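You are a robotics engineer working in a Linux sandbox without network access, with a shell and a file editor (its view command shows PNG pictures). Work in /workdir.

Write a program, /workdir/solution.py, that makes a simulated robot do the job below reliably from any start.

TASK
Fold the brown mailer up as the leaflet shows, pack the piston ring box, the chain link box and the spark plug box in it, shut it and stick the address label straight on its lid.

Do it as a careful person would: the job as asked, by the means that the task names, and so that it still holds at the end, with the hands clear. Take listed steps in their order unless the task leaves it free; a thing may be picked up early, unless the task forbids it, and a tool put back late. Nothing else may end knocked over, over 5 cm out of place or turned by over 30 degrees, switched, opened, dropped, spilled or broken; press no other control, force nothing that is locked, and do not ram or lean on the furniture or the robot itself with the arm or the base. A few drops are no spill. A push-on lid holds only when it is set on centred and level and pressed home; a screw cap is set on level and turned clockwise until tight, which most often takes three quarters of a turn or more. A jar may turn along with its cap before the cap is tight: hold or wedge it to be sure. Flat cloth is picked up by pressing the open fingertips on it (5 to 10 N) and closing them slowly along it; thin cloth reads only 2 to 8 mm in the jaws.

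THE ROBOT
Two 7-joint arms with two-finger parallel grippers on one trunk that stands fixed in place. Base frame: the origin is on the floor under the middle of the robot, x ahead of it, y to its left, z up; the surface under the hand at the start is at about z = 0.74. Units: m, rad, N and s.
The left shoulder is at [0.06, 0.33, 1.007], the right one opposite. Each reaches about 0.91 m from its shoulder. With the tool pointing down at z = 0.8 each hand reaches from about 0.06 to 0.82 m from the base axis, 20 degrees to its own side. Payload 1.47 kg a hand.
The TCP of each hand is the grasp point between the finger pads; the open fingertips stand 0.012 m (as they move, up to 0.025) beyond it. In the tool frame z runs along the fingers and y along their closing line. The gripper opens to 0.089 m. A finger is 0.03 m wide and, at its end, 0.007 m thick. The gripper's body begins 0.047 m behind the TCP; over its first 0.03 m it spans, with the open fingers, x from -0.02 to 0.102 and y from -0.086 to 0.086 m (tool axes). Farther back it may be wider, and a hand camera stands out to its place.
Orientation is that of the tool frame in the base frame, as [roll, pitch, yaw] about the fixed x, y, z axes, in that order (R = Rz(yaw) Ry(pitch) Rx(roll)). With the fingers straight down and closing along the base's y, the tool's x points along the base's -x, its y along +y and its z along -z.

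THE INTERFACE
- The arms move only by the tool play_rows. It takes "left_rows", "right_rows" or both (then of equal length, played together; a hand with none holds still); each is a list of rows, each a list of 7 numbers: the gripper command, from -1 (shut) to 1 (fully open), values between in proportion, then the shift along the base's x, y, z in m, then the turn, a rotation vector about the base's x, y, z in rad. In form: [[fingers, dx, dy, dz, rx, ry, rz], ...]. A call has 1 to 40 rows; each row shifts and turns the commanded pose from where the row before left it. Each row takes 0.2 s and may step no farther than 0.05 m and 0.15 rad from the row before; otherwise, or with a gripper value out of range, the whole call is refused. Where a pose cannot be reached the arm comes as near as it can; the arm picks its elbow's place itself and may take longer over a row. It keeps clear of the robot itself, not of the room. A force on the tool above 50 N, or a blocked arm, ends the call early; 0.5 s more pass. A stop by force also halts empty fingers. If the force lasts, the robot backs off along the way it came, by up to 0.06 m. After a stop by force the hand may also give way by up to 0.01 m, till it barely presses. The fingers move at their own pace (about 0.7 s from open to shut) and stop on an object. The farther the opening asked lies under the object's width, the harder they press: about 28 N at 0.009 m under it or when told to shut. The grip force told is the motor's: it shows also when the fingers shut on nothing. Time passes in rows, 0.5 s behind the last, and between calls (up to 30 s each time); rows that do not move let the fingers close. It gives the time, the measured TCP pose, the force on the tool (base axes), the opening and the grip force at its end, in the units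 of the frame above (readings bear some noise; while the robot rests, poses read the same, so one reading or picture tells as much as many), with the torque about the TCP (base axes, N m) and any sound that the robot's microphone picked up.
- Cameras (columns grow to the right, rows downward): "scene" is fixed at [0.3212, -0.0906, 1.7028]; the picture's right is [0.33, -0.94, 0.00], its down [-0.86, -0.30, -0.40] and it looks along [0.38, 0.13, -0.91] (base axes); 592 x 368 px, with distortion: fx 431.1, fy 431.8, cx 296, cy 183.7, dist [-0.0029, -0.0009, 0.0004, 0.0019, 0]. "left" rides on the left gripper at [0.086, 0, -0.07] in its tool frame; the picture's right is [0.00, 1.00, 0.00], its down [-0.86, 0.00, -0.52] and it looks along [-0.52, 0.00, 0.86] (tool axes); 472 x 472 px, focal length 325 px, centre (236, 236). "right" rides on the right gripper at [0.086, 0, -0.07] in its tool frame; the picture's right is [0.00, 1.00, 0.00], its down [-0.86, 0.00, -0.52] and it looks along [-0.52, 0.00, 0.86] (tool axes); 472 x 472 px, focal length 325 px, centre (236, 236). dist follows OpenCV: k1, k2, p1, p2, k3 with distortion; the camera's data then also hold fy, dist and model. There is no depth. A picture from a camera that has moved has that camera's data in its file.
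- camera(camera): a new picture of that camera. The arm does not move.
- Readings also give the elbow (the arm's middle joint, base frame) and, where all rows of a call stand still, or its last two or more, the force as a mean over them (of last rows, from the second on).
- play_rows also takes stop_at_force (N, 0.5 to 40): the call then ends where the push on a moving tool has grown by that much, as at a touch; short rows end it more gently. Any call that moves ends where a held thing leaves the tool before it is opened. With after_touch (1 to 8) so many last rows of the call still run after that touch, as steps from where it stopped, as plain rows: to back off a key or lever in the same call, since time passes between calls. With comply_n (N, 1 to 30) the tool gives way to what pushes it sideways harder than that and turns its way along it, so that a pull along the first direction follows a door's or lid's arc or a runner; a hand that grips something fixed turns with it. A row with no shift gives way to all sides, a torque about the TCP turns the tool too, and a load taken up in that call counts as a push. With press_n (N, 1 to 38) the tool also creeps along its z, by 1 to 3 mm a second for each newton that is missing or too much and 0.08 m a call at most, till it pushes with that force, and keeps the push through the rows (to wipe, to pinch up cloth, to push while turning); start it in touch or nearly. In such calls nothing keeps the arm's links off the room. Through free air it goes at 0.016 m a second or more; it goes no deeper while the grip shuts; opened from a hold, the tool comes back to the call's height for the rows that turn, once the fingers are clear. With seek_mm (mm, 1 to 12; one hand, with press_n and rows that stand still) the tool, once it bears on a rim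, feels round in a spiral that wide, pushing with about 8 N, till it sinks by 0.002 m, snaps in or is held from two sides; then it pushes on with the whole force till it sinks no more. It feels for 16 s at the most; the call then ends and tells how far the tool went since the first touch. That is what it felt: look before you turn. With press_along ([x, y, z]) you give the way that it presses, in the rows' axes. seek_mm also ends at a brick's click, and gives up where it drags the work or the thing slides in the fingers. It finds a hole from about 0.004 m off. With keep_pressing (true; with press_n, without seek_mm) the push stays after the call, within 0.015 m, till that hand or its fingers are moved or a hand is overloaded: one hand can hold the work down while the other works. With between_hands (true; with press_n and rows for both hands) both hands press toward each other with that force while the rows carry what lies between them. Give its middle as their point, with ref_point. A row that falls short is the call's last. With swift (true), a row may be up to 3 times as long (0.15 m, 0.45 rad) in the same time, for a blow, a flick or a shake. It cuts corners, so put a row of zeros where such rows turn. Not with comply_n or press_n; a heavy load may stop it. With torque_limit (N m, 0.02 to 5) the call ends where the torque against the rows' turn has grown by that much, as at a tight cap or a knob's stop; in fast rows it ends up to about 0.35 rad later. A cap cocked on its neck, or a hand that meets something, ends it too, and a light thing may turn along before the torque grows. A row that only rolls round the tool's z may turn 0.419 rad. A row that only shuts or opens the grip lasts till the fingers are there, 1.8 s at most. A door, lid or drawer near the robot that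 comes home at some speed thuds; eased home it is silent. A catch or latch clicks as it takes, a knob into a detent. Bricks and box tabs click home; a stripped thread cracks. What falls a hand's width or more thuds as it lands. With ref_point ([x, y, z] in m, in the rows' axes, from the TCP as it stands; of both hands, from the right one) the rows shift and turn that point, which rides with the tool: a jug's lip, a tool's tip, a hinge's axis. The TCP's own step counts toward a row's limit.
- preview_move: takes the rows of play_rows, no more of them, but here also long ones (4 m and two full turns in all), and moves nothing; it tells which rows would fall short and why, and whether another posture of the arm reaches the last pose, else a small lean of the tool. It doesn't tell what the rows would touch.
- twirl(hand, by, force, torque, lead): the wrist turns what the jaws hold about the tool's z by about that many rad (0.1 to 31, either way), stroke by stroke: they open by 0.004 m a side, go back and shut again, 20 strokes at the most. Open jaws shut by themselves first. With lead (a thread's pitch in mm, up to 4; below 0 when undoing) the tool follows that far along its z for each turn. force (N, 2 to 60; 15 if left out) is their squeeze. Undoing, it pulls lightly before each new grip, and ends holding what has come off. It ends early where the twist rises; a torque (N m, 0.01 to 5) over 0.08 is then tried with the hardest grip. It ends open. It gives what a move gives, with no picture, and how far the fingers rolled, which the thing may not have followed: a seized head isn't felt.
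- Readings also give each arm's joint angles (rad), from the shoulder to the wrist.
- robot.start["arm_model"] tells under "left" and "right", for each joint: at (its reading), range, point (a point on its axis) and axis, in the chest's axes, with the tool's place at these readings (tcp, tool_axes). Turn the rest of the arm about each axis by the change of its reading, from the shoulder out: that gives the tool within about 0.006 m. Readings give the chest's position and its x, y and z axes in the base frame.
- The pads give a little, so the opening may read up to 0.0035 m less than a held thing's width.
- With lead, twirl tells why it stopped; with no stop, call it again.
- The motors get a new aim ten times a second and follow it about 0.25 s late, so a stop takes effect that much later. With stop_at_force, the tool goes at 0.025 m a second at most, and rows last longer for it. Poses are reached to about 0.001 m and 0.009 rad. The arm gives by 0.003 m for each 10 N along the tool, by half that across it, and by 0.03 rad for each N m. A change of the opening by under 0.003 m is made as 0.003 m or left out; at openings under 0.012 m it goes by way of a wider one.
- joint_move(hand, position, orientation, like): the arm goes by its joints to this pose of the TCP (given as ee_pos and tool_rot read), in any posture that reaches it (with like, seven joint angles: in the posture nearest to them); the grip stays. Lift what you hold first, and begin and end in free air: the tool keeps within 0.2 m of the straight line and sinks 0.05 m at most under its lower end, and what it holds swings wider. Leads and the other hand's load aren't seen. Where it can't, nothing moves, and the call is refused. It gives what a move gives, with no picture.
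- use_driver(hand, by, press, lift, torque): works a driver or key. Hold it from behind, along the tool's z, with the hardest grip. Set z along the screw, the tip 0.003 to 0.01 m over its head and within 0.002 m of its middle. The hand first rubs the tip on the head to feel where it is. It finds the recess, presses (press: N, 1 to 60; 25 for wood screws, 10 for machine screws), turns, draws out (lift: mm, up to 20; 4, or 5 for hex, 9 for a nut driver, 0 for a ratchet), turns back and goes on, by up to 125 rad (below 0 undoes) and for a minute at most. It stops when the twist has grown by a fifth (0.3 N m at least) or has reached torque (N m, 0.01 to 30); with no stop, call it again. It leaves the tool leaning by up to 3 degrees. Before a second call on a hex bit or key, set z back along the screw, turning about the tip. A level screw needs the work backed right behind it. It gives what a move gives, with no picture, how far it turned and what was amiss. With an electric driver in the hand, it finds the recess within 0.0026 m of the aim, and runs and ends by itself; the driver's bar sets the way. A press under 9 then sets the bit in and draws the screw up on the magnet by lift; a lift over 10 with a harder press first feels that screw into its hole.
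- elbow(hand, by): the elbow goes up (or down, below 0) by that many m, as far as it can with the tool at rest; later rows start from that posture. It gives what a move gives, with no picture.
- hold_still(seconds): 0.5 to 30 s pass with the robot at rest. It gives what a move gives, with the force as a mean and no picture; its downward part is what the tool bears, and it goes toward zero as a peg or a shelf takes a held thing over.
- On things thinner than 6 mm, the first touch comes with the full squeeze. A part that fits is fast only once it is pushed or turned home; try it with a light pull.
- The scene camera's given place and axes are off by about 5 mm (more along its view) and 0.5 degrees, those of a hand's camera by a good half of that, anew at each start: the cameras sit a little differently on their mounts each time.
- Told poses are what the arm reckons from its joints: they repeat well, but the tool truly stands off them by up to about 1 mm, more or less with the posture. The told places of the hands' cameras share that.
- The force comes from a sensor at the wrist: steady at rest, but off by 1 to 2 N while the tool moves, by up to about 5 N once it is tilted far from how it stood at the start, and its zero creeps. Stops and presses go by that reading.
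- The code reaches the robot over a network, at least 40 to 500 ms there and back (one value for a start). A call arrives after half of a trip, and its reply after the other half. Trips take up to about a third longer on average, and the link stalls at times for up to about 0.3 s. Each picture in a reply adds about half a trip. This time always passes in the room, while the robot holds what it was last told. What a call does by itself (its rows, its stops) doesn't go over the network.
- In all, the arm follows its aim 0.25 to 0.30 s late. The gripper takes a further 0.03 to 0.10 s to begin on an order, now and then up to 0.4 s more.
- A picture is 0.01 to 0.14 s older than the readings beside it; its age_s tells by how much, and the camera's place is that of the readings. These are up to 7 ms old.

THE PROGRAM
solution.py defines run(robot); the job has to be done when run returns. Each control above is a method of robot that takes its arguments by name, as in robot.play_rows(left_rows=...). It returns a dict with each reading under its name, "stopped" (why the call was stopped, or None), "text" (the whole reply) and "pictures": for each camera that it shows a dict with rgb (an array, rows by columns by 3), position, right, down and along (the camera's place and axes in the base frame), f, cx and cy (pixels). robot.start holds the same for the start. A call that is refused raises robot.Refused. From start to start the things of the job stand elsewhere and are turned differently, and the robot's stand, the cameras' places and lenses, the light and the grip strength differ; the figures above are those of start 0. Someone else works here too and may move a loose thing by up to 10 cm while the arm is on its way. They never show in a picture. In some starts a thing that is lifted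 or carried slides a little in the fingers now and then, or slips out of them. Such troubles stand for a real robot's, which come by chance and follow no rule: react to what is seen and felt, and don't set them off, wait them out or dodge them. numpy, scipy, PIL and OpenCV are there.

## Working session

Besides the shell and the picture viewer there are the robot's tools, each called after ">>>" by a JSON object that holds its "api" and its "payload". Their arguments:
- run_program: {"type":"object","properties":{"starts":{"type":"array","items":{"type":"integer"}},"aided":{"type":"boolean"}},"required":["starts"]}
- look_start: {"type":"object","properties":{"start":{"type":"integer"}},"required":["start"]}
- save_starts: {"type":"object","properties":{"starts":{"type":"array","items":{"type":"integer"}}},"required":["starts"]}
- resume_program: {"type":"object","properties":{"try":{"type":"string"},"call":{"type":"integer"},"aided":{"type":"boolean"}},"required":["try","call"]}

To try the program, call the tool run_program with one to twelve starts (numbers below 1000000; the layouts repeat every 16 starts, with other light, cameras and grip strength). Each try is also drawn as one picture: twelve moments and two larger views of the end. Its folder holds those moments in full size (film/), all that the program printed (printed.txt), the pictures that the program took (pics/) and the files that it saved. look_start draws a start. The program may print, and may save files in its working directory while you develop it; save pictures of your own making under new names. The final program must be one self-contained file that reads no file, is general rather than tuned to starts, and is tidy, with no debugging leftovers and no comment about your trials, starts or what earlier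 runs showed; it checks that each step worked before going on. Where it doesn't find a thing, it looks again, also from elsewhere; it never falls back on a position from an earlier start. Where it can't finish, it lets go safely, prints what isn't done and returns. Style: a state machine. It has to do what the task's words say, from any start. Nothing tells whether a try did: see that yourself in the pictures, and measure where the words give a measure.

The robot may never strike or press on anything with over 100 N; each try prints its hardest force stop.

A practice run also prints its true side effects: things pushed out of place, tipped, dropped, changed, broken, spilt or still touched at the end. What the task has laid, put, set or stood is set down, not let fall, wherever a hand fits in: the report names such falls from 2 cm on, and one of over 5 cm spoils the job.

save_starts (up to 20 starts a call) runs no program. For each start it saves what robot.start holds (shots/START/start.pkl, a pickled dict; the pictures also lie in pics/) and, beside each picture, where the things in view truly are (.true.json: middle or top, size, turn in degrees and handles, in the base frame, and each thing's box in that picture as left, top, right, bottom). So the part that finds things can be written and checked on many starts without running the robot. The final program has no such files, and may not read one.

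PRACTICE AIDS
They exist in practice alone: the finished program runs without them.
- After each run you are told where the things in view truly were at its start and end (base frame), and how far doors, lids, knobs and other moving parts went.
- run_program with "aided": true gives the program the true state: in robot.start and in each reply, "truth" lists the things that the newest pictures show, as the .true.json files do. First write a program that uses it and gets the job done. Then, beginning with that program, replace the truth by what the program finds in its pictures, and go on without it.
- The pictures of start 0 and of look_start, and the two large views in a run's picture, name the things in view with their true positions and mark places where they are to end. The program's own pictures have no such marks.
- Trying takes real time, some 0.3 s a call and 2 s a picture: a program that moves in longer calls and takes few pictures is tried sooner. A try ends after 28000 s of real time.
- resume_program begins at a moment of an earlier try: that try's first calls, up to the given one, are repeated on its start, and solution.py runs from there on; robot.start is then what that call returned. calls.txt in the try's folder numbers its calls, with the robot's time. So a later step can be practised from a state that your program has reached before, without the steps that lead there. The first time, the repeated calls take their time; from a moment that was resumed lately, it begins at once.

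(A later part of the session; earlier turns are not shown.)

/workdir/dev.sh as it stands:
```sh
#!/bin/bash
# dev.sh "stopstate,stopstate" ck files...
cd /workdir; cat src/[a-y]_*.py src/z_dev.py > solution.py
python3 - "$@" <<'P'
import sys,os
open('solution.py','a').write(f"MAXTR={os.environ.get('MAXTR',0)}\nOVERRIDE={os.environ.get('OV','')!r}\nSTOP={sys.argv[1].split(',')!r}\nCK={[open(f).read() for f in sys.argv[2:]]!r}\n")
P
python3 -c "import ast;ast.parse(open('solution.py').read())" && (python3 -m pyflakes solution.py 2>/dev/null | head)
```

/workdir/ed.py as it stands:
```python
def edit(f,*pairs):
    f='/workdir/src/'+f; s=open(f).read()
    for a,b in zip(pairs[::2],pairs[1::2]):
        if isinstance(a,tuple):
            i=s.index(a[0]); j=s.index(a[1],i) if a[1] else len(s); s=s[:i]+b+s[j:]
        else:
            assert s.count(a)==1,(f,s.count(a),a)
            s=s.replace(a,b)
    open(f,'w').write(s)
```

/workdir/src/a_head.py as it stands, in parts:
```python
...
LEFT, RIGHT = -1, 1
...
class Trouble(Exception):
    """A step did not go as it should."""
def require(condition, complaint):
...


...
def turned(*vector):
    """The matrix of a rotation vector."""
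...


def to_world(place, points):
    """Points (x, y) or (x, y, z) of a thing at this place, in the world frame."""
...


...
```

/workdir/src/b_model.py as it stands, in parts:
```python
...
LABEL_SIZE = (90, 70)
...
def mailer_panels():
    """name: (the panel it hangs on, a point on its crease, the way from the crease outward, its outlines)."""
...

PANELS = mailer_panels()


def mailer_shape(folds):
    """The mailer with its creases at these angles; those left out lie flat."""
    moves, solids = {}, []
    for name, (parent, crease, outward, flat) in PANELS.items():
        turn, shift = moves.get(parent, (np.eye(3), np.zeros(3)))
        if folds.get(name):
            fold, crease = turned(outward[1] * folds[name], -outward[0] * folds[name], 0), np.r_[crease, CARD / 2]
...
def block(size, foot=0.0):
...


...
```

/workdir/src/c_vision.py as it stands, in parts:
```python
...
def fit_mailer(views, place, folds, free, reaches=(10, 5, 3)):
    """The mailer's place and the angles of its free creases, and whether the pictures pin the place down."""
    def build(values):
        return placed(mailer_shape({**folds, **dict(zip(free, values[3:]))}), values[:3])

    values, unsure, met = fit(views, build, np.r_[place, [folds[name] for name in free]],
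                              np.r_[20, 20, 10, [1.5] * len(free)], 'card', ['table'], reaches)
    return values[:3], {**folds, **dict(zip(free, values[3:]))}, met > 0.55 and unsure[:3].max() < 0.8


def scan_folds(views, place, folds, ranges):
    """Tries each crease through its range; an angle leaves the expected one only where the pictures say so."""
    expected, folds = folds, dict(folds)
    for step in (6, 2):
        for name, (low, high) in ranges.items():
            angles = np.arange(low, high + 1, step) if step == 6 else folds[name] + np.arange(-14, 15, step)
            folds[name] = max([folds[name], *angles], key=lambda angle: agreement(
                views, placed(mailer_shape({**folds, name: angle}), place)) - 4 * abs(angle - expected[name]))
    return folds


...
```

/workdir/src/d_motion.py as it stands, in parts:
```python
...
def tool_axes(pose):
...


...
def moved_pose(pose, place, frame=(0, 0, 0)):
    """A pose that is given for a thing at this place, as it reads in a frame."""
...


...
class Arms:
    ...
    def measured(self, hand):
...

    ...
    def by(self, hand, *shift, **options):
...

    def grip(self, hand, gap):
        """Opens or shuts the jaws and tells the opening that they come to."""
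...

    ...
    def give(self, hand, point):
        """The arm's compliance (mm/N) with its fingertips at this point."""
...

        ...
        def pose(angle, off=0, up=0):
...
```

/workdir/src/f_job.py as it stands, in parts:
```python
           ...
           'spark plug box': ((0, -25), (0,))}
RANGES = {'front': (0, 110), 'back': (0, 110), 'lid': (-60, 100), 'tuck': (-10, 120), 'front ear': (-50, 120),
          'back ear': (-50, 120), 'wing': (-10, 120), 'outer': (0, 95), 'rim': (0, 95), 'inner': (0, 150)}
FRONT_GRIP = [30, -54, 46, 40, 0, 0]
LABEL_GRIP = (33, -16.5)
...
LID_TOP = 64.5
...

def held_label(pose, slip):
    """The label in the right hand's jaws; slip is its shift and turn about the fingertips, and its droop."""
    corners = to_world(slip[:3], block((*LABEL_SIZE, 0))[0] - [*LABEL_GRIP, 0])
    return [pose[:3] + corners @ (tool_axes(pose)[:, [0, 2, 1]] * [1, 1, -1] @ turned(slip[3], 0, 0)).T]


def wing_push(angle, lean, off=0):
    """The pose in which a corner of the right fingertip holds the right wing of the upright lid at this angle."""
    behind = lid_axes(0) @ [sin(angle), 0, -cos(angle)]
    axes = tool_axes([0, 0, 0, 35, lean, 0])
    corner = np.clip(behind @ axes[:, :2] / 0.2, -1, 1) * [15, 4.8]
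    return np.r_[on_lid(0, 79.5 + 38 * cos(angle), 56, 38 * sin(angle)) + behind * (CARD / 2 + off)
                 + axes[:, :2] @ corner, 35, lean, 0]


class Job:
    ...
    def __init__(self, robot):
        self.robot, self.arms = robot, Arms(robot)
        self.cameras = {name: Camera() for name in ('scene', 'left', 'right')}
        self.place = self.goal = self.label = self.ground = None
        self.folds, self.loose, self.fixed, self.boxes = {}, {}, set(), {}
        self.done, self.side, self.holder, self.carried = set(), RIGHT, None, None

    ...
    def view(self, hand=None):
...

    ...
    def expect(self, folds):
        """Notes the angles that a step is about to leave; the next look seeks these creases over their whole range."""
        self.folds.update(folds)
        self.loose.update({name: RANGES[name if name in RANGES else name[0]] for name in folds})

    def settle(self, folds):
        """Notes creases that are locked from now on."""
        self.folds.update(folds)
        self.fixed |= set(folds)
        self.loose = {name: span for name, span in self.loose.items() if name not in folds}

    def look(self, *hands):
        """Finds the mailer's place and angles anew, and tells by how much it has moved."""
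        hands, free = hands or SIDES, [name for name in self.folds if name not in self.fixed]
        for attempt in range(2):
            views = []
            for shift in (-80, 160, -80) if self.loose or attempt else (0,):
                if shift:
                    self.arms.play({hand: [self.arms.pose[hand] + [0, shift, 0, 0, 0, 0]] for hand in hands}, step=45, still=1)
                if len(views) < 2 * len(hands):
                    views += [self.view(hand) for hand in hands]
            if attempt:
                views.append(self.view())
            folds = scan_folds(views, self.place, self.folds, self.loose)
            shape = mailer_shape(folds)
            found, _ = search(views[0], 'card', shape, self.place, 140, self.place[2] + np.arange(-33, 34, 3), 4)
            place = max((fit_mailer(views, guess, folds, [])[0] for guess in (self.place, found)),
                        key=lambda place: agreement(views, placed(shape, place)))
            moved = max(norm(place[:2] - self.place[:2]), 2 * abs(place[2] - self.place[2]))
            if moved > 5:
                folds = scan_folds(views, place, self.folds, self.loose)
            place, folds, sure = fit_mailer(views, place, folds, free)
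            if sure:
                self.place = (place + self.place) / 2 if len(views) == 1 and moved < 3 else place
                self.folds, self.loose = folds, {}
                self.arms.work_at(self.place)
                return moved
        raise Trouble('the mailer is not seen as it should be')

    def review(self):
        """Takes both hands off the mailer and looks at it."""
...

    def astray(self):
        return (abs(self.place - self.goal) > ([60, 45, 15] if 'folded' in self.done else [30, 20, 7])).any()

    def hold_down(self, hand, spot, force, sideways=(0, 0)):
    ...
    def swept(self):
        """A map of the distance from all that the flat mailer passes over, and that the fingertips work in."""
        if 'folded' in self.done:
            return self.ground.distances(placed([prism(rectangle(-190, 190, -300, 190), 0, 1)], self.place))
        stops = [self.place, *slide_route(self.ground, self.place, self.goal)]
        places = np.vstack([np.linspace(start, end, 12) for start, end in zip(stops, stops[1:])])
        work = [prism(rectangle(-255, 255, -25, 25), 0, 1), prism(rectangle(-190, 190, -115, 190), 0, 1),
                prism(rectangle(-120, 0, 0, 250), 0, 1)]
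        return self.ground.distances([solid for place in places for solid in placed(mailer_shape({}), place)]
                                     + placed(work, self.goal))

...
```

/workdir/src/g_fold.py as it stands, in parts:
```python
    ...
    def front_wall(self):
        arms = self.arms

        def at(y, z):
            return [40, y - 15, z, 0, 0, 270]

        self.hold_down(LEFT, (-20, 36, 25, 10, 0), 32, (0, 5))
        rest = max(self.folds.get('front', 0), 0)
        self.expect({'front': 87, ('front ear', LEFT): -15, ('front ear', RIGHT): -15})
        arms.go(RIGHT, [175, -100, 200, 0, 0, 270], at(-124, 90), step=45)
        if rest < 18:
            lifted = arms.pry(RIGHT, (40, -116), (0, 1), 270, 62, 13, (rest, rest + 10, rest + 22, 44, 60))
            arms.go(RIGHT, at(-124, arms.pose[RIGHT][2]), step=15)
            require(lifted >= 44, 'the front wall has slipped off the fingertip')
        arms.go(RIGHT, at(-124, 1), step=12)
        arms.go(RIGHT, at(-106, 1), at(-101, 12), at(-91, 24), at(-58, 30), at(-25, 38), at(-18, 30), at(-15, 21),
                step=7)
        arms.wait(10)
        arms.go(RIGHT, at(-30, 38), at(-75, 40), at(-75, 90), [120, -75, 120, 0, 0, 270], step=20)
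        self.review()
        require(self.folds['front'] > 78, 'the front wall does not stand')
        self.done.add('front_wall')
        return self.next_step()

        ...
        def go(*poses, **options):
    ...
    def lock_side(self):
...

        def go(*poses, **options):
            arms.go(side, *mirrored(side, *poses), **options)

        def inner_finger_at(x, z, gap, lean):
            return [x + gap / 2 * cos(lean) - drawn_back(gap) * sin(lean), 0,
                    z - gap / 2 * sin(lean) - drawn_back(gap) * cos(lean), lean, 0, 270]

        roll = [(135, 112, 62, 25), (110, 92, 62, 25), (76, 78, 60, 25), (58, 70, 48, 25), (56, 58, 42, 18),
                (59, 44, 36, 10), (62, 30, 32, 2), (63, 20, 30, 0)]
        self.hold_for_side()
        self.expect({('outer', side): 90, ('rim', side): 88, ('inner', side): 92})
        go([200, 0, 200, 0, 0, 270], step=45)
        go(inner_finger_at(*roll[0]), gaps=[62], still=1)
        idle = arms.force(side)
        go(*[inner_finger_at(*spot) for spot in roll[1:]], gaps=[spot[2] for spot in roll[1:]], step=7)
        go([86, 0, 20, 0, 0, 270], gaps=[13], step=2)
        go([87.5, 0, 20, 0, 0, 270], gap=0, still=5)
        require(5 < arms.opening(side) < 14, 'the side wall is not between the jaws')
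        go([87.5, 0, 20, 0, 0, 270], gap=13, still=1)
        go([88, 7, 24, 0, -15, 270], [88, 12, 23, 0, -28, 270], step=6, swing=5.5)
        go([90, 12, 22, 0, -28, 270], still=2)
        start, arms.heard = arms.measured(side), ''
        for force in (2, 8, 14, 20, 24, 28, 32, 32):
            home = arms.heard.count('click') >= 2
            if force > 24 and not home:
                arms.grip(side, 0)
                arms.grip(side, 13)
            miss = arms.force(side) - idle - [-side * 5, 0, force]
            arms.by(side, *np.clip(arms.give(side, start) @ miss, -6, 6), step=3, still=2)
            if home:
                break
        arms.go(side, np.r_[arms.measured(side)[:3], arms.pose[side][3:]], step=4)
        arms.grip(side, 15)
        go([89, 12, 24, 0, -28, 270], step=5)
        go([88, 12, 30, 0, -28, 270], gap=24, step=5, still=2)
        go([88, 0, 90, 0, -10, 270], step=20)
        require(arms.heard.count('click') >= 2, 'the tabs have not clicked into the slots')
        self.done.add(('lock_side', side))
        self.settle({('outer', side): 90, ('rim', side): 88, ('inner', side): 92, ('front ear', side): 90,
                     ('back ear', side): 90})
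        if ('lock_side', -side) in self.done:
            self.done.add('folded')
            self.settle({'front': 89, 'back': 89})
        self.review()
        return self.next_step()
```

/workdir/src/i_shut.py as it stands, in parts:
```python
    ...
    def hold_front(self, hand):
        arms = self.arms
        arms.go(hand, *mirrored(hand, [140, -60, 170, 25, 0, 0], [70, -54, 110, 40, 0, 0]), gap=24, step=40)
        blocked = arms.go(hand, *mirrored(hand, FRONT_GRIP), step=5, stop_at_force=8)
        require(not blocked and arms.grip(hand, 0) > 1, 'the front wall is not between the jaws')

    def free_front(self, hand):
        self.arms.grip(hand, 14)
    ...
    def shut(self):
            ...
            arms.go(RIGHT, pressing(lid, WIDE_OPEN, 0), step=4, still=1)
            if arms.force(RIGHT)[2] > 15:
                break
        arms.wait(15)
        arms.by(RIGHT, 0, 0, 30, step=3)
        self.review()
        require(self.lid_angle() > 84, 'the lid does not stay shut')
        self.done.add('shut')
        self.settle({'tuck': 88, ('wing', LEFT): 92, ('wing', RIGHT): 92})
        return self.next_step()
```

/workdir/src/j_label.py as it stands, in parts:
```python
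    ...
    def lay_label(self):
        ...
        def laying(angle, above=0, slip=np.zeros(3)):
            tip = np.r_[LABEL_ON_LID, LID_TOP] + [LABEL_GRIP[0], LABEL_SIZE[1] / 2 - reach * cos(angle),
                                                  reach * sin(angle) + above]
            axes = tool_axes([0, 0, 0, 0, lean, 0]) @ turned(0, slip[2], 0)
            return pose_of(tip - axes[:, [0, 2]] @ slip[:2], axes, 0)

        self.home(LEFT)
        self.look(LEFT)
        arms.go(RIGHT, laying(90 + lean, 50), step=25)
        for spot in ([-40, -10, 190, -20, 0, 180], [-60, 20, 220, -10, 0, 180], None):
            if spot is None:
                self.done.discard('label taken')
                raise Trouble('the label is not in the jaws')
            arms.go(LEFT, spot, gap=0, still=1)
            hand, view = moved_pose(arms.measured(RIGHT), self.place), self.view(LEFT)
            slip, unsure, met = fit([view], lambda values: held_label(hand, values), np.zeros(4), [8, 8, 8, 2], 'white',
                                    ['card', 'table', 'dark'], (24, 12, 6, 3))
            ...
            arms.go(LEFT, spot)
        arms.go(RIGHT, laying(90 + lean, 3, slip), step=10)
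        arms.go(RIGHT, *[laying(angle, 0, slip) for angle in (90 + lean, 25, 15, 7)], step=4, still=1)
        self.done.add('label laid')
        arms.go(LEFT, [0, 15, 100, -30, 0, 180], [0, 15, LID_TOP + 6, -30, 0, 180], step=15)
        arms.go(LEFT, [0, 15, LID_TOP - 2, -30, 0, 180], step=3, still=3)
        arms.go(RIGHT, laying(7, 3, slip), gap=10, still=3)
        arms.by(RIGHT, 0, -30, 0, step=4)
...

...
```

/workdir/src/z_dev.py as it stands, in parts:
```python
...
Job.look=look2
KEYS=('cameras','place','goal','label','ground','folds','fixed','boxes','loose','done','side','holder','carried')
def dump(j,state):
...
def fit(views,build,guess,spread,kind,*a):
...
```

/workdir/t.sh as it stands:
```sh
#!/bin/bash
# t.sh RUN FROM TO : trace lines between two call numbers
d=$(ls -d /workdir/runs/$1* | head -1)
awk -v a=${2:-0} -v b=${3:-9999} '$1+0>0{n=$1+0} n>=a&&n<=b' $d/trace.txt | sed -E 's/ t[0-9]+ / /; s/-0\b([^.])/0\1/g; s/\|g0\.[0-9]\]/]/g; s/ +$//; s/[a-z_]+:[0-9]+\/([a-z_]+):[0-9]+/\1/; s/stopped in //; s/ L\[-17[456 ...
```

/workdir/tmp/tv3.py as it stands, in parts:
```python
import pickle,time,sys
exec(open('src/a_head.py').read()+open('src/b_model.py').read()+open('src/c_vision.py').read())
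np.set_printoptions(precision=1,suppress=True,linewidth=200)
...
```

View /tmp/m.png

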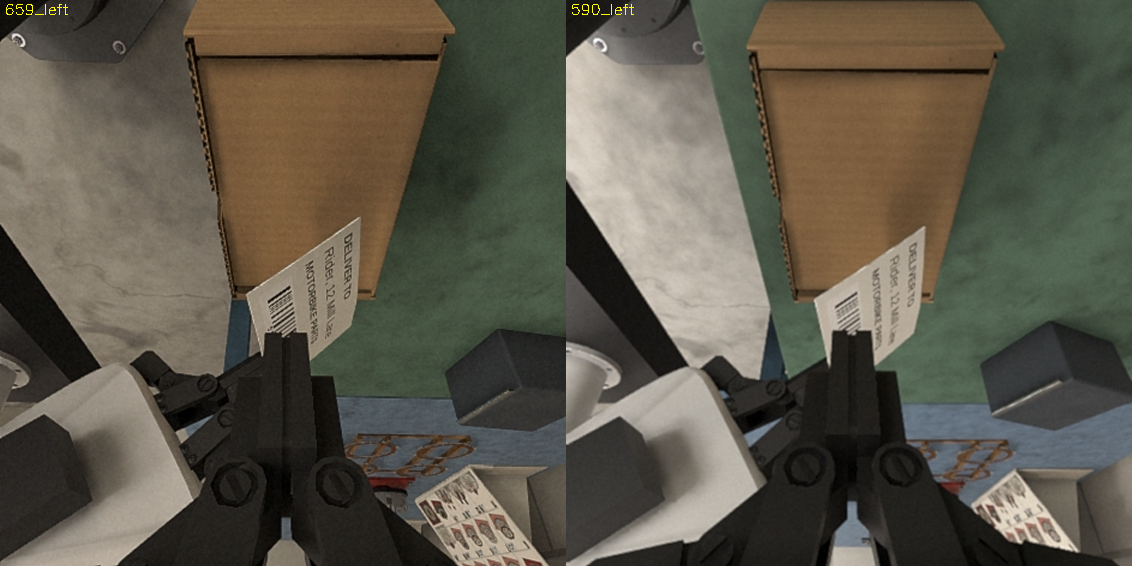

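```bash
cd /workdir; grep "STATE\|TROUBLE\|passed\|goal" runs/089_start0/trace.txt | cut -c1-60 | tr '\n' ';'; echo; n=$(grep "STATE fold_wing" runs/089_start0/trace.txt | head -1 | cut -d' ' -f3); W=140 ./t.sh 089_start0 $n 588 | sed -E 's/\|g[0-9.\/]+\]/]/g' | grep -v "home\|straigh\|^[0-9]* look"
```

```text
STATE survey 0 1;goal [  0. 495.   0.] edge 445.0 0.2 -0.6 -246 815 -40 -330 ;STATE clear_table 33 1;goal [  0. 495.   0.] edge 445.0 0.2 -0.6 -246 815 -40 -330 ;STATE square_up 33 1;STATE front_wall 63 1;STATE back_wall 99 1;STATE ears 158 1;STATE side_wall 189 1;STATE lock_side 228 1;STATE ears 254 -1;STATE side_wall 285 -1;STATE lock_side 326 -1;350 t796 lock_side:1338 L[-95 5 16|-1 -0 4|g13.6] R[31 -4 5|;TROUBLE a move was cut short (stopped in row 4 (left hand): ;STATE recover 350 -1;STATE lock_side 363 -1;STATE pack 399 -1;STATE pack 411 -1;STATE pack 436 -1;STATE pack 460 -1;STATE pack 472 -1;STATE fold_wing 497 1;STATE fold_wing 521 -1;STATE shut 545 -1;STATE take_label 588 -1;STATE lay_label 597 -1;STATE smooth_label 611 -1;
498 hold_fron L[-175 13 250|1 -1 0] R[71 -53 110|0 0 1] M 1 1 0 0
499 hold_fron L[-175 13 250|1 -1 0] R[30 -54 46|0 0 0] M 1 1 0 0
500 grip L[-175 13 250|1 0 0] R[30 -54 46|0 0 0] M 0 0 0 0
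501 hold_lid L[-15 120 240|1 -1 0] R[30 -54 46|0 0 0] M 0 0 1 0
502 hold_lid L[-15 111 165|1 0 0] R[30 -54 46|0 0 0] M 0 0 1 0
503 hold_lid L[-14 54 185|0 0 -1] R[31 -54 46|0 0 0] M 0 0 1 1 LI=-8
504 hold_lid L[-14 54 189|2 0 1] R[30 -54 46|-1 0 0] M 0 0 1 1 LI=-3
505 grip L[-15 54 188|0 0 0] R[31 -53 46|0 0 0] M -1 -2 0 0
506 free_fron L[-15 54 188|1 0 0] R[130 -84 130|0 0 1] M -1 -2 0 0
507 fold_wing:1449 L[-15 54 188|1 0 0] R[120 83 119|0 0 1] M -1 -2 0 0
508 fold_wing:1450 L[-15 54 188|0 0 0] R[56 35 111|1 0 0] M -2 -6 0 0 LI=-6 Rwi=161 TU=4
509 wait L[-15 54 188|1 0 0] R[56 35 111|0 -1 0] M -1 -6 0 0
510 fold_wing:1453 L[-15 54 188|1 0 0] R[191 1 139|0 1 0] M -1 -6 0 0 Rin=97 Rwi=96
511 fold_wing:1454 L[-15 60 187|1 0 0] R[191 1 140|0 1 0] M -1 -6 0 0 LI=-14 TU=2
512 fold_wing:1455 L[-15 60 250|0 -1 -1] R[191 1 140|0 1 0] M -1 -6 0 0
  LOOK () err -0.8 0.4 0.2 LI=-10/-14 TU=0/2 Rwi=96/96 cpu1.6
STATE fold_wing 521 -1
522 hold_fron L[-70 -54 109|0 -2 0] R[177 16 250|0 1 0] M 1 0 0 0
523 hold_fron L[-30 -54 45|0 -2 1] R[176 16 250|0 1 0] M 1 0 0 0
524 grip L[-30 -54 46|0 -1 1] R[176 16 250|0 1 0] M 1 0 0 0
525 hold_lid L[-30 -54 46|1 -2 1] R[29 79 256|0 1 0] M 1 0 0 0
526 hold_lid L[-30 -54 46|0 -2 1] R[28 76 181|0 1 0] M 1 0 0 0
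527 hold_lid L[-30 -55 46|0 -2 1] R[29 55 184|0 1 0] M 1 0 0 0 LI=-7
528 hold_lid L[-30 -54 46|0 -2 1] R[28 54 188|0 1 0] M 1 0 0 1 FR=91 LI=-3
529 grip L[-30 -54 45|0 -2 0] R[28 54 189|-1 1 1] M 1 0 0 2
530 free_fron L[-130 -85 129|1 -1 0] R[28 54 189|0 1 0] M 1 0 0 2
531 fold_wing:1449 L[-120 82 120|1 -1 0] R[28 54 189|-1 1 1] M 1 0 0 2
532 fold_wing:1450 L[-56 35 110|0 -3 1] R[28 55 189|1 2 1] M 1 -4 0 2 LI=-7 Lwi=161 TU=4
533 wait L[-56 35 111|1 -3 1] R[28 55 188|0 1 0] M 1 -4 0 2
534 fold_wing:1453 L[-190 0 140|1 -2 1] R[28 54 188|0 1 0] M 1 -4 0 2 Lwi=96
535 fold_wing:1454 L[-190 0 140|1 -2 1] R[28 61 188|0 0 0] M 1 -4 0 0 LI=-14 TU=2
536 fold_wing:1455 L[-190 0 140|1 -1 1] R[28 60 250|0 0 0] M 1 -4 0 0
  LOOK () err 0.1 0.0 0.2 LI=-11/-14 TU=0/2 Rwi=97/96 Lwi=96/96 cpu1.8
STATE shut 545 -1
546 hold_fron L[-70 -54 110|0 -1 1] R[175 15 250|0 1 0] M 0 0 0 0
547 hold_fron L[-30 -54 46|0 -1 0] R[175 15 250|0 1 0] M 0 0 0 0
548 grip L[-30 -55 46|0 -1 1] R[174 15 250|0 1 0] M 0 -1 0 0
549 hold_lid L[-30 -55 46|1 -1 1] R[28 80 256|0 1 1] M 0 -1 0 0
550 hold_lid L[-30 -55 46|1 -1 1] R[28 75 182|0 1 0] M 0 -1 0 0
551 hold_lid L[-30 -55 45|1 -2 1] R[28 54 184|0 1 0] M 0 -1 0 0 LI=-7
552 hold_lid L[-30 -55 45|1 -1 1] R[28 54 188|-1 1 0] M 0 0 0 1 LI=-3 Lri=80
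553 shut:1478 L[-30 -54 46|0 -1 1] R[26 104 156|-1 0 3] M 0 0 0 0 LI=-35 TU=101
554 shut:1480 L[-30 -54 46|0 -2 1] R[27 96 171|0 1 2] M 0 -1 0 0 LI=-30 TU=59
555 shut:1481 L[-30 -54 46|1 -1 1] R[28 94 174|0 1 0] M 0 -1 0 0 LI=-22 TU=51
556 shut:1482 L[-30 -54 46|0 -1 1] R[28 70 219|0 1 0] M 0 -1 0 0
557 shut:1483 L[-30 -55 46|0 -2 1] R[14 111 235|0 1 0] M 0 -1 0 0
558 shut:1484 L[-30 -54 46|0 -2 1] R[15 111 197|0 1 0] M 0 -1 0 0
559 shut:1485 L[-30 -55 46|1 -2 1] R[15 53 179|0 1 3] M 0 -1 0 0 LI=-1 TU=75
560 grip L[-30 -55 46|0 -2 1] R[15 53 178|-1 1 3] M 0 -1 0 0
561 free_fron L[-130 -85 130|1 -1 0] R[14 53 178|1 0 3] M 0 0 -1 0
562 shut:1487 L[-190 90 170|1 0 0] R[14 53 178|0 1 3] M 0 0 -1 0
563 shut:1488 L[-190 90 170|1 0 0] R[14 -17 145|0 0 2] M 1 4 0 0 LI=40 TU=77
564 shut:1489 L[-1 72 26|0 2 1] R[14 -17 146|0 -1 2] M 1 2 0 0 TU=80
565 track L[0 71 25|1 2 0] R[14 -21 129|-1 -1 3] M 2 1 0 0 LI=46 TU=91
566 track L[0 71 25|1 2 1] R[15 -19 116|-1 -3 4] M 2 1 0 0 LI=51 TU=106
567 track L[0 71 25|1 2 0] R[16 -24 98|-1 -2 3] M 2 1 0 0 LI=59
568 track L[0 71 25|1 3 0] R[16 -25 89|0 -3 2] M 2 1 0 0 LI=63
569 track L[0 71 25|0 2 0] R[15 -25 80|0 -2 2] M 1 1 0 0 TU=108
570 shut:1492 L[0 70 25|1 -1 0] R[15 -29 80|0 2 3] M 1 -1 0 1 LI=66 TU=105
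571 shut:1493 L[0 71 25|1 -1 0] R[14 -37 73|1 2 3] M 1 -2 0 0 FR=89 LI=70
572 shut:1494 L[-190 94 119|1 0 0] R[14 -38 72|0 2 3] M 1 -2 0 0 TU=103
573 shut:1495 L[-189 94 119|1 0 0] R[14 -57 67|0 1 2] M 0 -5 0 0 LI=76 TU=101
574 shut:1497 L[-190 94 119|1 0 0] R[14 -58 57|-1 0 3] M 0 -5 0 0 LI=85 TU=94
575 shut:1497 L[-189 94 119|1 -1 0] R[14 -58 51|-1 1 2] M 0 -5 0 0 LI=91 TU=88
576 shut:1497 L[-189 94 119|1 0 0] R[14 -57 50|0 1 6] M 0 -5 0 0
577 shut:1497 L[-189 94 119|1 0 0] R[14 -54 48|0 3 8] M 0 -5 0 0
578 wait L[-189 94 119|1 -1 0] R[14 -54 48|0 2 8] M 0 -6 0 0
579 shut:1501 L[-189 94 119|1 -1 0] R[15 -58 73|0 0 0] M 0 -6 0 0
  LOOK () err -0.8 -2.7 -0.5 LI=143/91 TU=103/88 Rwi=95/95 Lwi=95/95 cpu2.5
STATE take_label 588 -1
```

```bash
cd /workdir; W=150 ./t.sh 089_start0 327 352 | grep -v "grip R\|^$"; grep -B3 -A2 "passed" runs/089_start9/trace.txt | cut -c1-170; for s in 13 9 0; do grep "click\|STATE lock" runs/089_start$s/trace.txt | cut -c1-150; done
```

```text
327 lock_side:1321 L[-199 1 200|1 0 0] R[35 -4 4|1 0 27] M 0 0 0 0
328 lock_side:1322 L[-161 0 95|0 -1 0|g61.6] R[35 -4 4|1 -1 27] M 0 0 0 0
329 lock_side:1324 L[-77 1 21|0 0 1|g30.7] R[35 -4 4|1 0 27] M 0 0 0 0 Lin=140 Lou=90 Lri=12
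330 lock_side:1325 L[-84 1 21|3 0 1|g17.6/11] R[35 -4 4|1 0 27] M -1 0 0 0 Lin=130 Lri=38
331 lock_side:1326 L[-88 1 21|-2 0 0|g9.1/22] R[35 -4 4|1 0 27] M -1 0 0 0 Lin=122 Lri=57
332 lock_side:1328 L[-85 0 21|3 -1 0|g14.7/4] R[35 -4 4|1 0 27] M -1 0 0 0 Lin=126 Lri=46
333 lock_side:1329 L[-86 11 24|4 -3 2|g14.4/3] R[35 -4 4|0 1 26] M -1 1 0 0 Lri=48
334 lock_side:1330 L[-88 12 23|1 0 1|g14.1] R[35 -4 5|1 0 2] M -3 1 0 0 Lin=123 Lri=50 row 3 (left hand): the held thing left the tool;
335 take_up_a L[-88 12 23|-1 1 0|g14.4] R[35 -4 4|2 -1 29] M -3 1 0 0
336 lock_side:1330 L[-88 12 23|2 1 1|g14.1] R[35 -4 4|2 -1 29] M -3 1 0 0
337 lock_side:1338 L[-89 12 22|5 0 1|g11.5/2] R[35 -4 4|2 -1 29] M -3 1 0 0 Lri=53
338 lock_side:1338 L[-91 11 20|5 1 4|g14.4] R[35 -4 4|2 -1 29] M -3 1 0 0 Lin=121 Lri=55
339 lock_side:1338 L[-91 10 19|7 3 11|g14.4] R[34 -4 4|2 -1 29] M -3 1 0 0
340 lock_side:1338 L[-91 10 17|6 2 17|g14.4] R[34 -4 4|2 -1 29] M -3 1 0 0 Lin=111 Lri=66
341 lock_side:1338 L[-91 10 17|7 3 21|g14.4] R[34 -4 4|1 -1 28] M -3 1 0 0 Lfr=90 Lin=108 Lri=70
342 grip L[-91 10 17|5 1 24|g9.1/28] R[34 -4 4|1 0 28] M -3 1 0 0 Lin=109
343 grip L[-91 9 18|0 0 3|g13.1] R[34 -4 4|1 -1 29] M -3 1 0 0 Lin=114 Lri=63
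344 lock_side:1338 L[-92 9 16|13 10 30|g13.6] R[34 -4 4|1 0 28] M -4 1 0 0 Lin=108 Lri=70
345 grip L[-92 8 16|12 10 30|g9.1/28] R[34 -4 4|0 -1 28] M -4 0 0 0
346 grip L[-92 7 17|1 0 3|g13.1] R[33 -4 4|0 -1 28] M -4 0 1 0 Lin=114 Lri=64
347 lock_side:1338 L[-93 7 16|19 15 36|g13.1] R[32 -5 4|-2 -1 28] M -6 -1 1 0 Lin=108 Lri=70
348 grip L[-94 5 16|16 13 39|g9.6/28] R[31 -5 4|-3 -1 28] M -6 -1 1 0 Lin=105 Lri=75
349 grip L[-94 4 17|0 -1 3|g13.6] R[31 -5 4|-2 -1 28] M -6 -2 1 0 Lin=111 Lri=66
350 lock_side:1338 L[-95 5 16|-1 0 4|g13.6] R[31 -4 5|0 1 2] M -7 -1 1 0 row 4 (left hand): the force on the tool passed i
TROUBLE a move was cut short (row 4 (left hand): the force on the tool passed its limit at 52 N (the readings are from after the stop); the commanded 
STATE recover 350 -1
351 back_off L[-95 -14 119|0 -1 0|g13.1] R[31 -5 5|1 0 2] M -10 -5 3 0 Lin=82 Lri=36
352 back_off L[-95 -14 119|0 -1 0|g13.1] R[36 -6 120|0 0 0] M -10 -5 3 0 Lou=52
66 t154 square_up:1033/press:644 L[-219 448 3|-1 -1 10|g0.0] R[17 549 3|1 0 5|g0.0] M -29 462 4 0  
67 t155 square_up:1033/press:650 L[-219 448 3|-0 -0 11|g0.0] R[17 549 2|2 -2 11|g0.0] M -29 462 4 0  
68 t156 square_up:1033/press:650 L[-219 448 3|-1 -1 14|g0.0] R[17 550 2|0 -1 12|g0.0] M -29 462 4 0  
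69 t158 square_up:1035 L[-215 449 3|-0 0 0|g0.0] R[24 545 3|1 0 0|g0.0] M -24 459 3 0 stopped in row 4 (left hand): the force on the tool passed i 
70 t159 square_up:1035 L[-204 450 3|-7 -2 16|g0.0] R[38 535 3|-3 2 12|g0.0] M -15 453 1 0  
71 t161 square_up:1038/ease_off:658 L[-205 450 3|-0 -0 0|g0.0] R[37 536 3|0 0 0|g0.0] M -15 453 1 0  
STATE lock_side 240 1
253 t594 lock_side:1338 L[-36 -3 4|-1 -0 25|g0.0] R[90 9 15|-6 3 21|g12.4] M -0 1 -1 0 Rin=96 Rri=84  heard: click, click 
STATE lock_side 337 -1
350 t834 lock_side:1338 L[-90 11 15|6 2 19|g13.5] R[36 -4 4|1 0 28|g0.0] M 0 -0 0 0 Lin=99 Lri=81  heard: click, click 
STATE lock_side 243 1
256 t583 lock_side:1338 L[-36 -5 4|-1 0 26|g0.0] R[90 9 16|-5 3 18|g13.3] M 2 -1 0 0 Rin=98 Rri=81  heard: click, click 
STATE lock_side 342 -1
355 t821 lock_side:1338 L[-89 10 16|7 4 20|g11.1] R[35 -6 4|1 0 26|g0.0] M -1 -1 -0 0 Lin=100 Lri=81  heard: click, click 
STATE lock_side 228 1
241 t539 lock_side:1338 L[-35 -3 5|-1 -1 27|g0.0] R[90 10 16|-7 4 18|g13.1] M -0 1 -0 0 Rin=99 Rri=81  heard: click, click 
STATE lock_side 326 -1
STATE lock_side 363 -1
385 t867 lock_side:1338 L[-90 9 15|6 1 21|g13.6] R[36 -4 4|-1 1 26|g0.0] M -0 -0 0 0 Lin=100 Lri=81  heard: click, click 
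```

```bash
cd /workdir; python3 - <<'P'
from ed import edit
edit('g_fold.py',
("        go([87.5, 0, 20, 0, 0, 270], gap=13, still=1)","        arms.grip(side, 15)"),
"""        go([87.5, 0, 20, 0, 0, 270], gap=13, still=1)
        go([88, 7, 24, 0, -15, 270], [88, 12, 23, 0, -28, 270], step=6, swing=5.5)
        for outward in (8, 11, 9):
            go([90, 12, 23, 0, -28, 270], gap=12.5, still=3)
            for force in (2, 8, 14, 20, 24, 28):
                last = clicked()
                miss = arms.force(side) - idle - [-side * outward, 0, force]
                arms.by(side, *np.clip(arms.give(side, arms.pose[side]) @ miss, -6, 6), step=3, still=2)
                if last:
                    break
            arms.go(side, np.r_[arms.measured(side)[:3], arms.pose[side][3:]], step=4)
            if clicked():
                break
            go([88, 12, 23, 0, -28, 270], gap=0, step=4, still=4)
""",
"""        roll = [(135""","""        def clicked():
            return arms.heard.count('click') >= self.clicks_before[side] + 2

        self.clicks_before.setdefault(side, arms.heard.count('click'))
        roll = [(135""",
"require(arms.heard.count('click') >= 2, 'the tabs","require(clicked(), 'the tabs",
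"""            self.settle({'front': 89, 'back': 89})
""","""            self.settle({'front': 89, 'back': 89})
            self.goal[1] = max(self.goal[1], self.ground.edge + 78)
""")
edit('f_job.py',
"self.folds, self.loose, self.fixed, self.boxes = {}, {}, set(), {}","self.folds, self.loose, self.fixed, self.boxes, self.clicks_before = {}, {}, set(), {}, {}",
"""        return (abs(self.place - self.goal) > ([60, 45, 15] if 'folded' in self.done else [30, 20, 7])).any()
""","""        if 'folded' in self.done:
            return (abs(self.place - self.goal) > [60, 45, 15]).any() or self.place[1] < self.ground.edge + 60
        return (abs(self.place - self.goal) > [30, 20, 7]).any()
""",
"""        self.loose.update({name: RANGES[name if name in RANGES else name[0]] for name in folds})""",
"""        self.loose |= set(folds)""",
"""        self.loose = {name: span for name, span in self.loose.items() if name not in folds}""",
"""        self.loose -= set(folds)""",
"self.folds, self.loose, self.fixed, self.boxes, self.clicks_before = {}, {}, set(), {}, {}","self.folds, self.loose, self.fixed, self.boxes, self.clicks_before = {}, set(), set(), {}, {}",
"self.folds, self.loose = folds, {}","self.folds, self.loose = folds, set()",
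("RANGES = {","FRONT_GRIP"),"",
("def held_label","def wing_push"),
'''def held_label(pose, slip):
    """The label in the right hand's jaws; slip is its shift and turn about the fingertips, and how it sags."""
    corners = to_world(slip[:3], block((*LABEL_SIZE, 0))[0] - [*LABEL_GRIP, 0])
    return [pose[:3] + corners @ (tool_axes(pose)[:, [0, 2, 1]] * [1, 1, -1] @ turned(*slip[3:], 0)).T]


''')
edit('b_model.py',
"""PANELS = mailer_panels()
""","""PANELS = mailer_panels()
SWING = {'front': (0, 100), 'back': (0, 100), 'lid': (-60, 92), 'tuck': (-10, 120), 'front ear': (-50, 120),
         'back ear': (-50, 120), 'wing': (-10, 120), 'outer': (0, 91), 'rim': (0, 95), 'inner': (0, 150)}


def swing_of(name):
    \"\"\"The least and the greatest angle at which a crease can be found.\"\"\"
    return SWING[name if name in SWING else name[0]]
""")
edit('c_vision.py',
"""    return values[:3], {**folds, **dict(zip(free, values[3:]))}, met > 0.55 and unsure[:3].max() < 0.8""",
"""    folds = {**folds, **{name: np.clip(angle, *swing_of(name)) for name, angle in zip(free, values[3:])}}
    return values[:3], folds, met > 0.55 and unsure[:3].max() < 0.8""",
("def scan_folds","            folds[name] = max("),
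'''def scan_folds(views, place, folds, loose):
    """Tries the loose creases through their swing; an angle leaves the expected one only where the pictures say so."""
    expected, folds = folds, dict(folds)
    for step in (6, 2):
        for name in (name for name in PANELS if name in loose):
            low, high = swing_of(name)
            angles = np.arange(low, high, step) if step == 6 else np.clip(folds[name] + np.arange(-14, 15, step), low, high)
''')
edit('i_shut.py',
"""        require(not blocked and arms.grip(hand, 0) > 1, 'the front wall is not between the jaws')
""","""        require(not blocked and arms.grip(hand, 0) > 1, 'the front wall is not between the jaws')
        require(self.look(-hand) < 8, 'the mailer was moved')
""",
"""        self.settle({'tuck': 88, ('wing', LEFT): 92, ('wing', RIGHT): 92})""","""        self.settle({'lid': 91, 'tuck': 88, ('wing', LEFT): 95, ('wing', RIGHT): 95})""")
edit('j_label.py',
("        arms.go(RIGHT, laying(90 + lean, 50), step=25)","        arms.go(RIGHT, laying(90 + lean, 3, slip), step=10)"),
"""        arms.go(RIGHT, laying(90 + lean, 70), laying(90 + lean, 30), step=25)
        hand, views = moved_pose(arms.measured(RIGHT), self.place), []
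        for spot in ((-30, 40), (45, 40), (10, -5)):
            arms.go(LEFT, [*spot, 245, 0, 0, 180], gap=0, still=1)
            views.append(self.view(LEFT))
        slip, unsure, met = fit(views, lambda values: held_label(hand, values), np.zeros(5), [8, 8, 8, 5, 5], 'white',
                                ['card', 'table'], (24, 12, 6, 3))
        if met < 0.4 or unsure[:3].max() > 1.5:
            self.done.discard('label taken')
            raise Trouble('the label is not in the jaws')
        arms.go(LEFT, [-100, 10, 200, 0, 0, 180], still=1)
        require(self.look(LEFT) < 6, 'the mailer was moved')
""",
"""        arms.go(LEFT, [0, 15, 100, -30, 0, 180], [0, 15, LID_TOP + 6, -30, 0, 180], step=15)
        arms.go(LEFT, [0, 15, LID_TOP - 2, -30, 0, 180], step=3, still=3)
""","""        arms.go(LEFT, [0, 15, 100, -30, 0, 180], [0, 15, LID_TOP + 12, -30, 0, 180], step=15)
        arms.go(LEFT, [0, 15, LID_TOP + 3, -30, 0, 180], step=3, still=3)
""",
"""        self.review()
        arms.go(LEFT, [-10, 0, 170""","""        self.expect({'lid': 91})
        self.review()
        arms.go(LEFT, [-10, 0, 170""")
edit('z_dev.py',"'done','side'","'clicks_before','done','side'")
P
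grep -n "RANGES" src/*; MAXTR=3 ./dev.sh none
```

```text
(no output)
```

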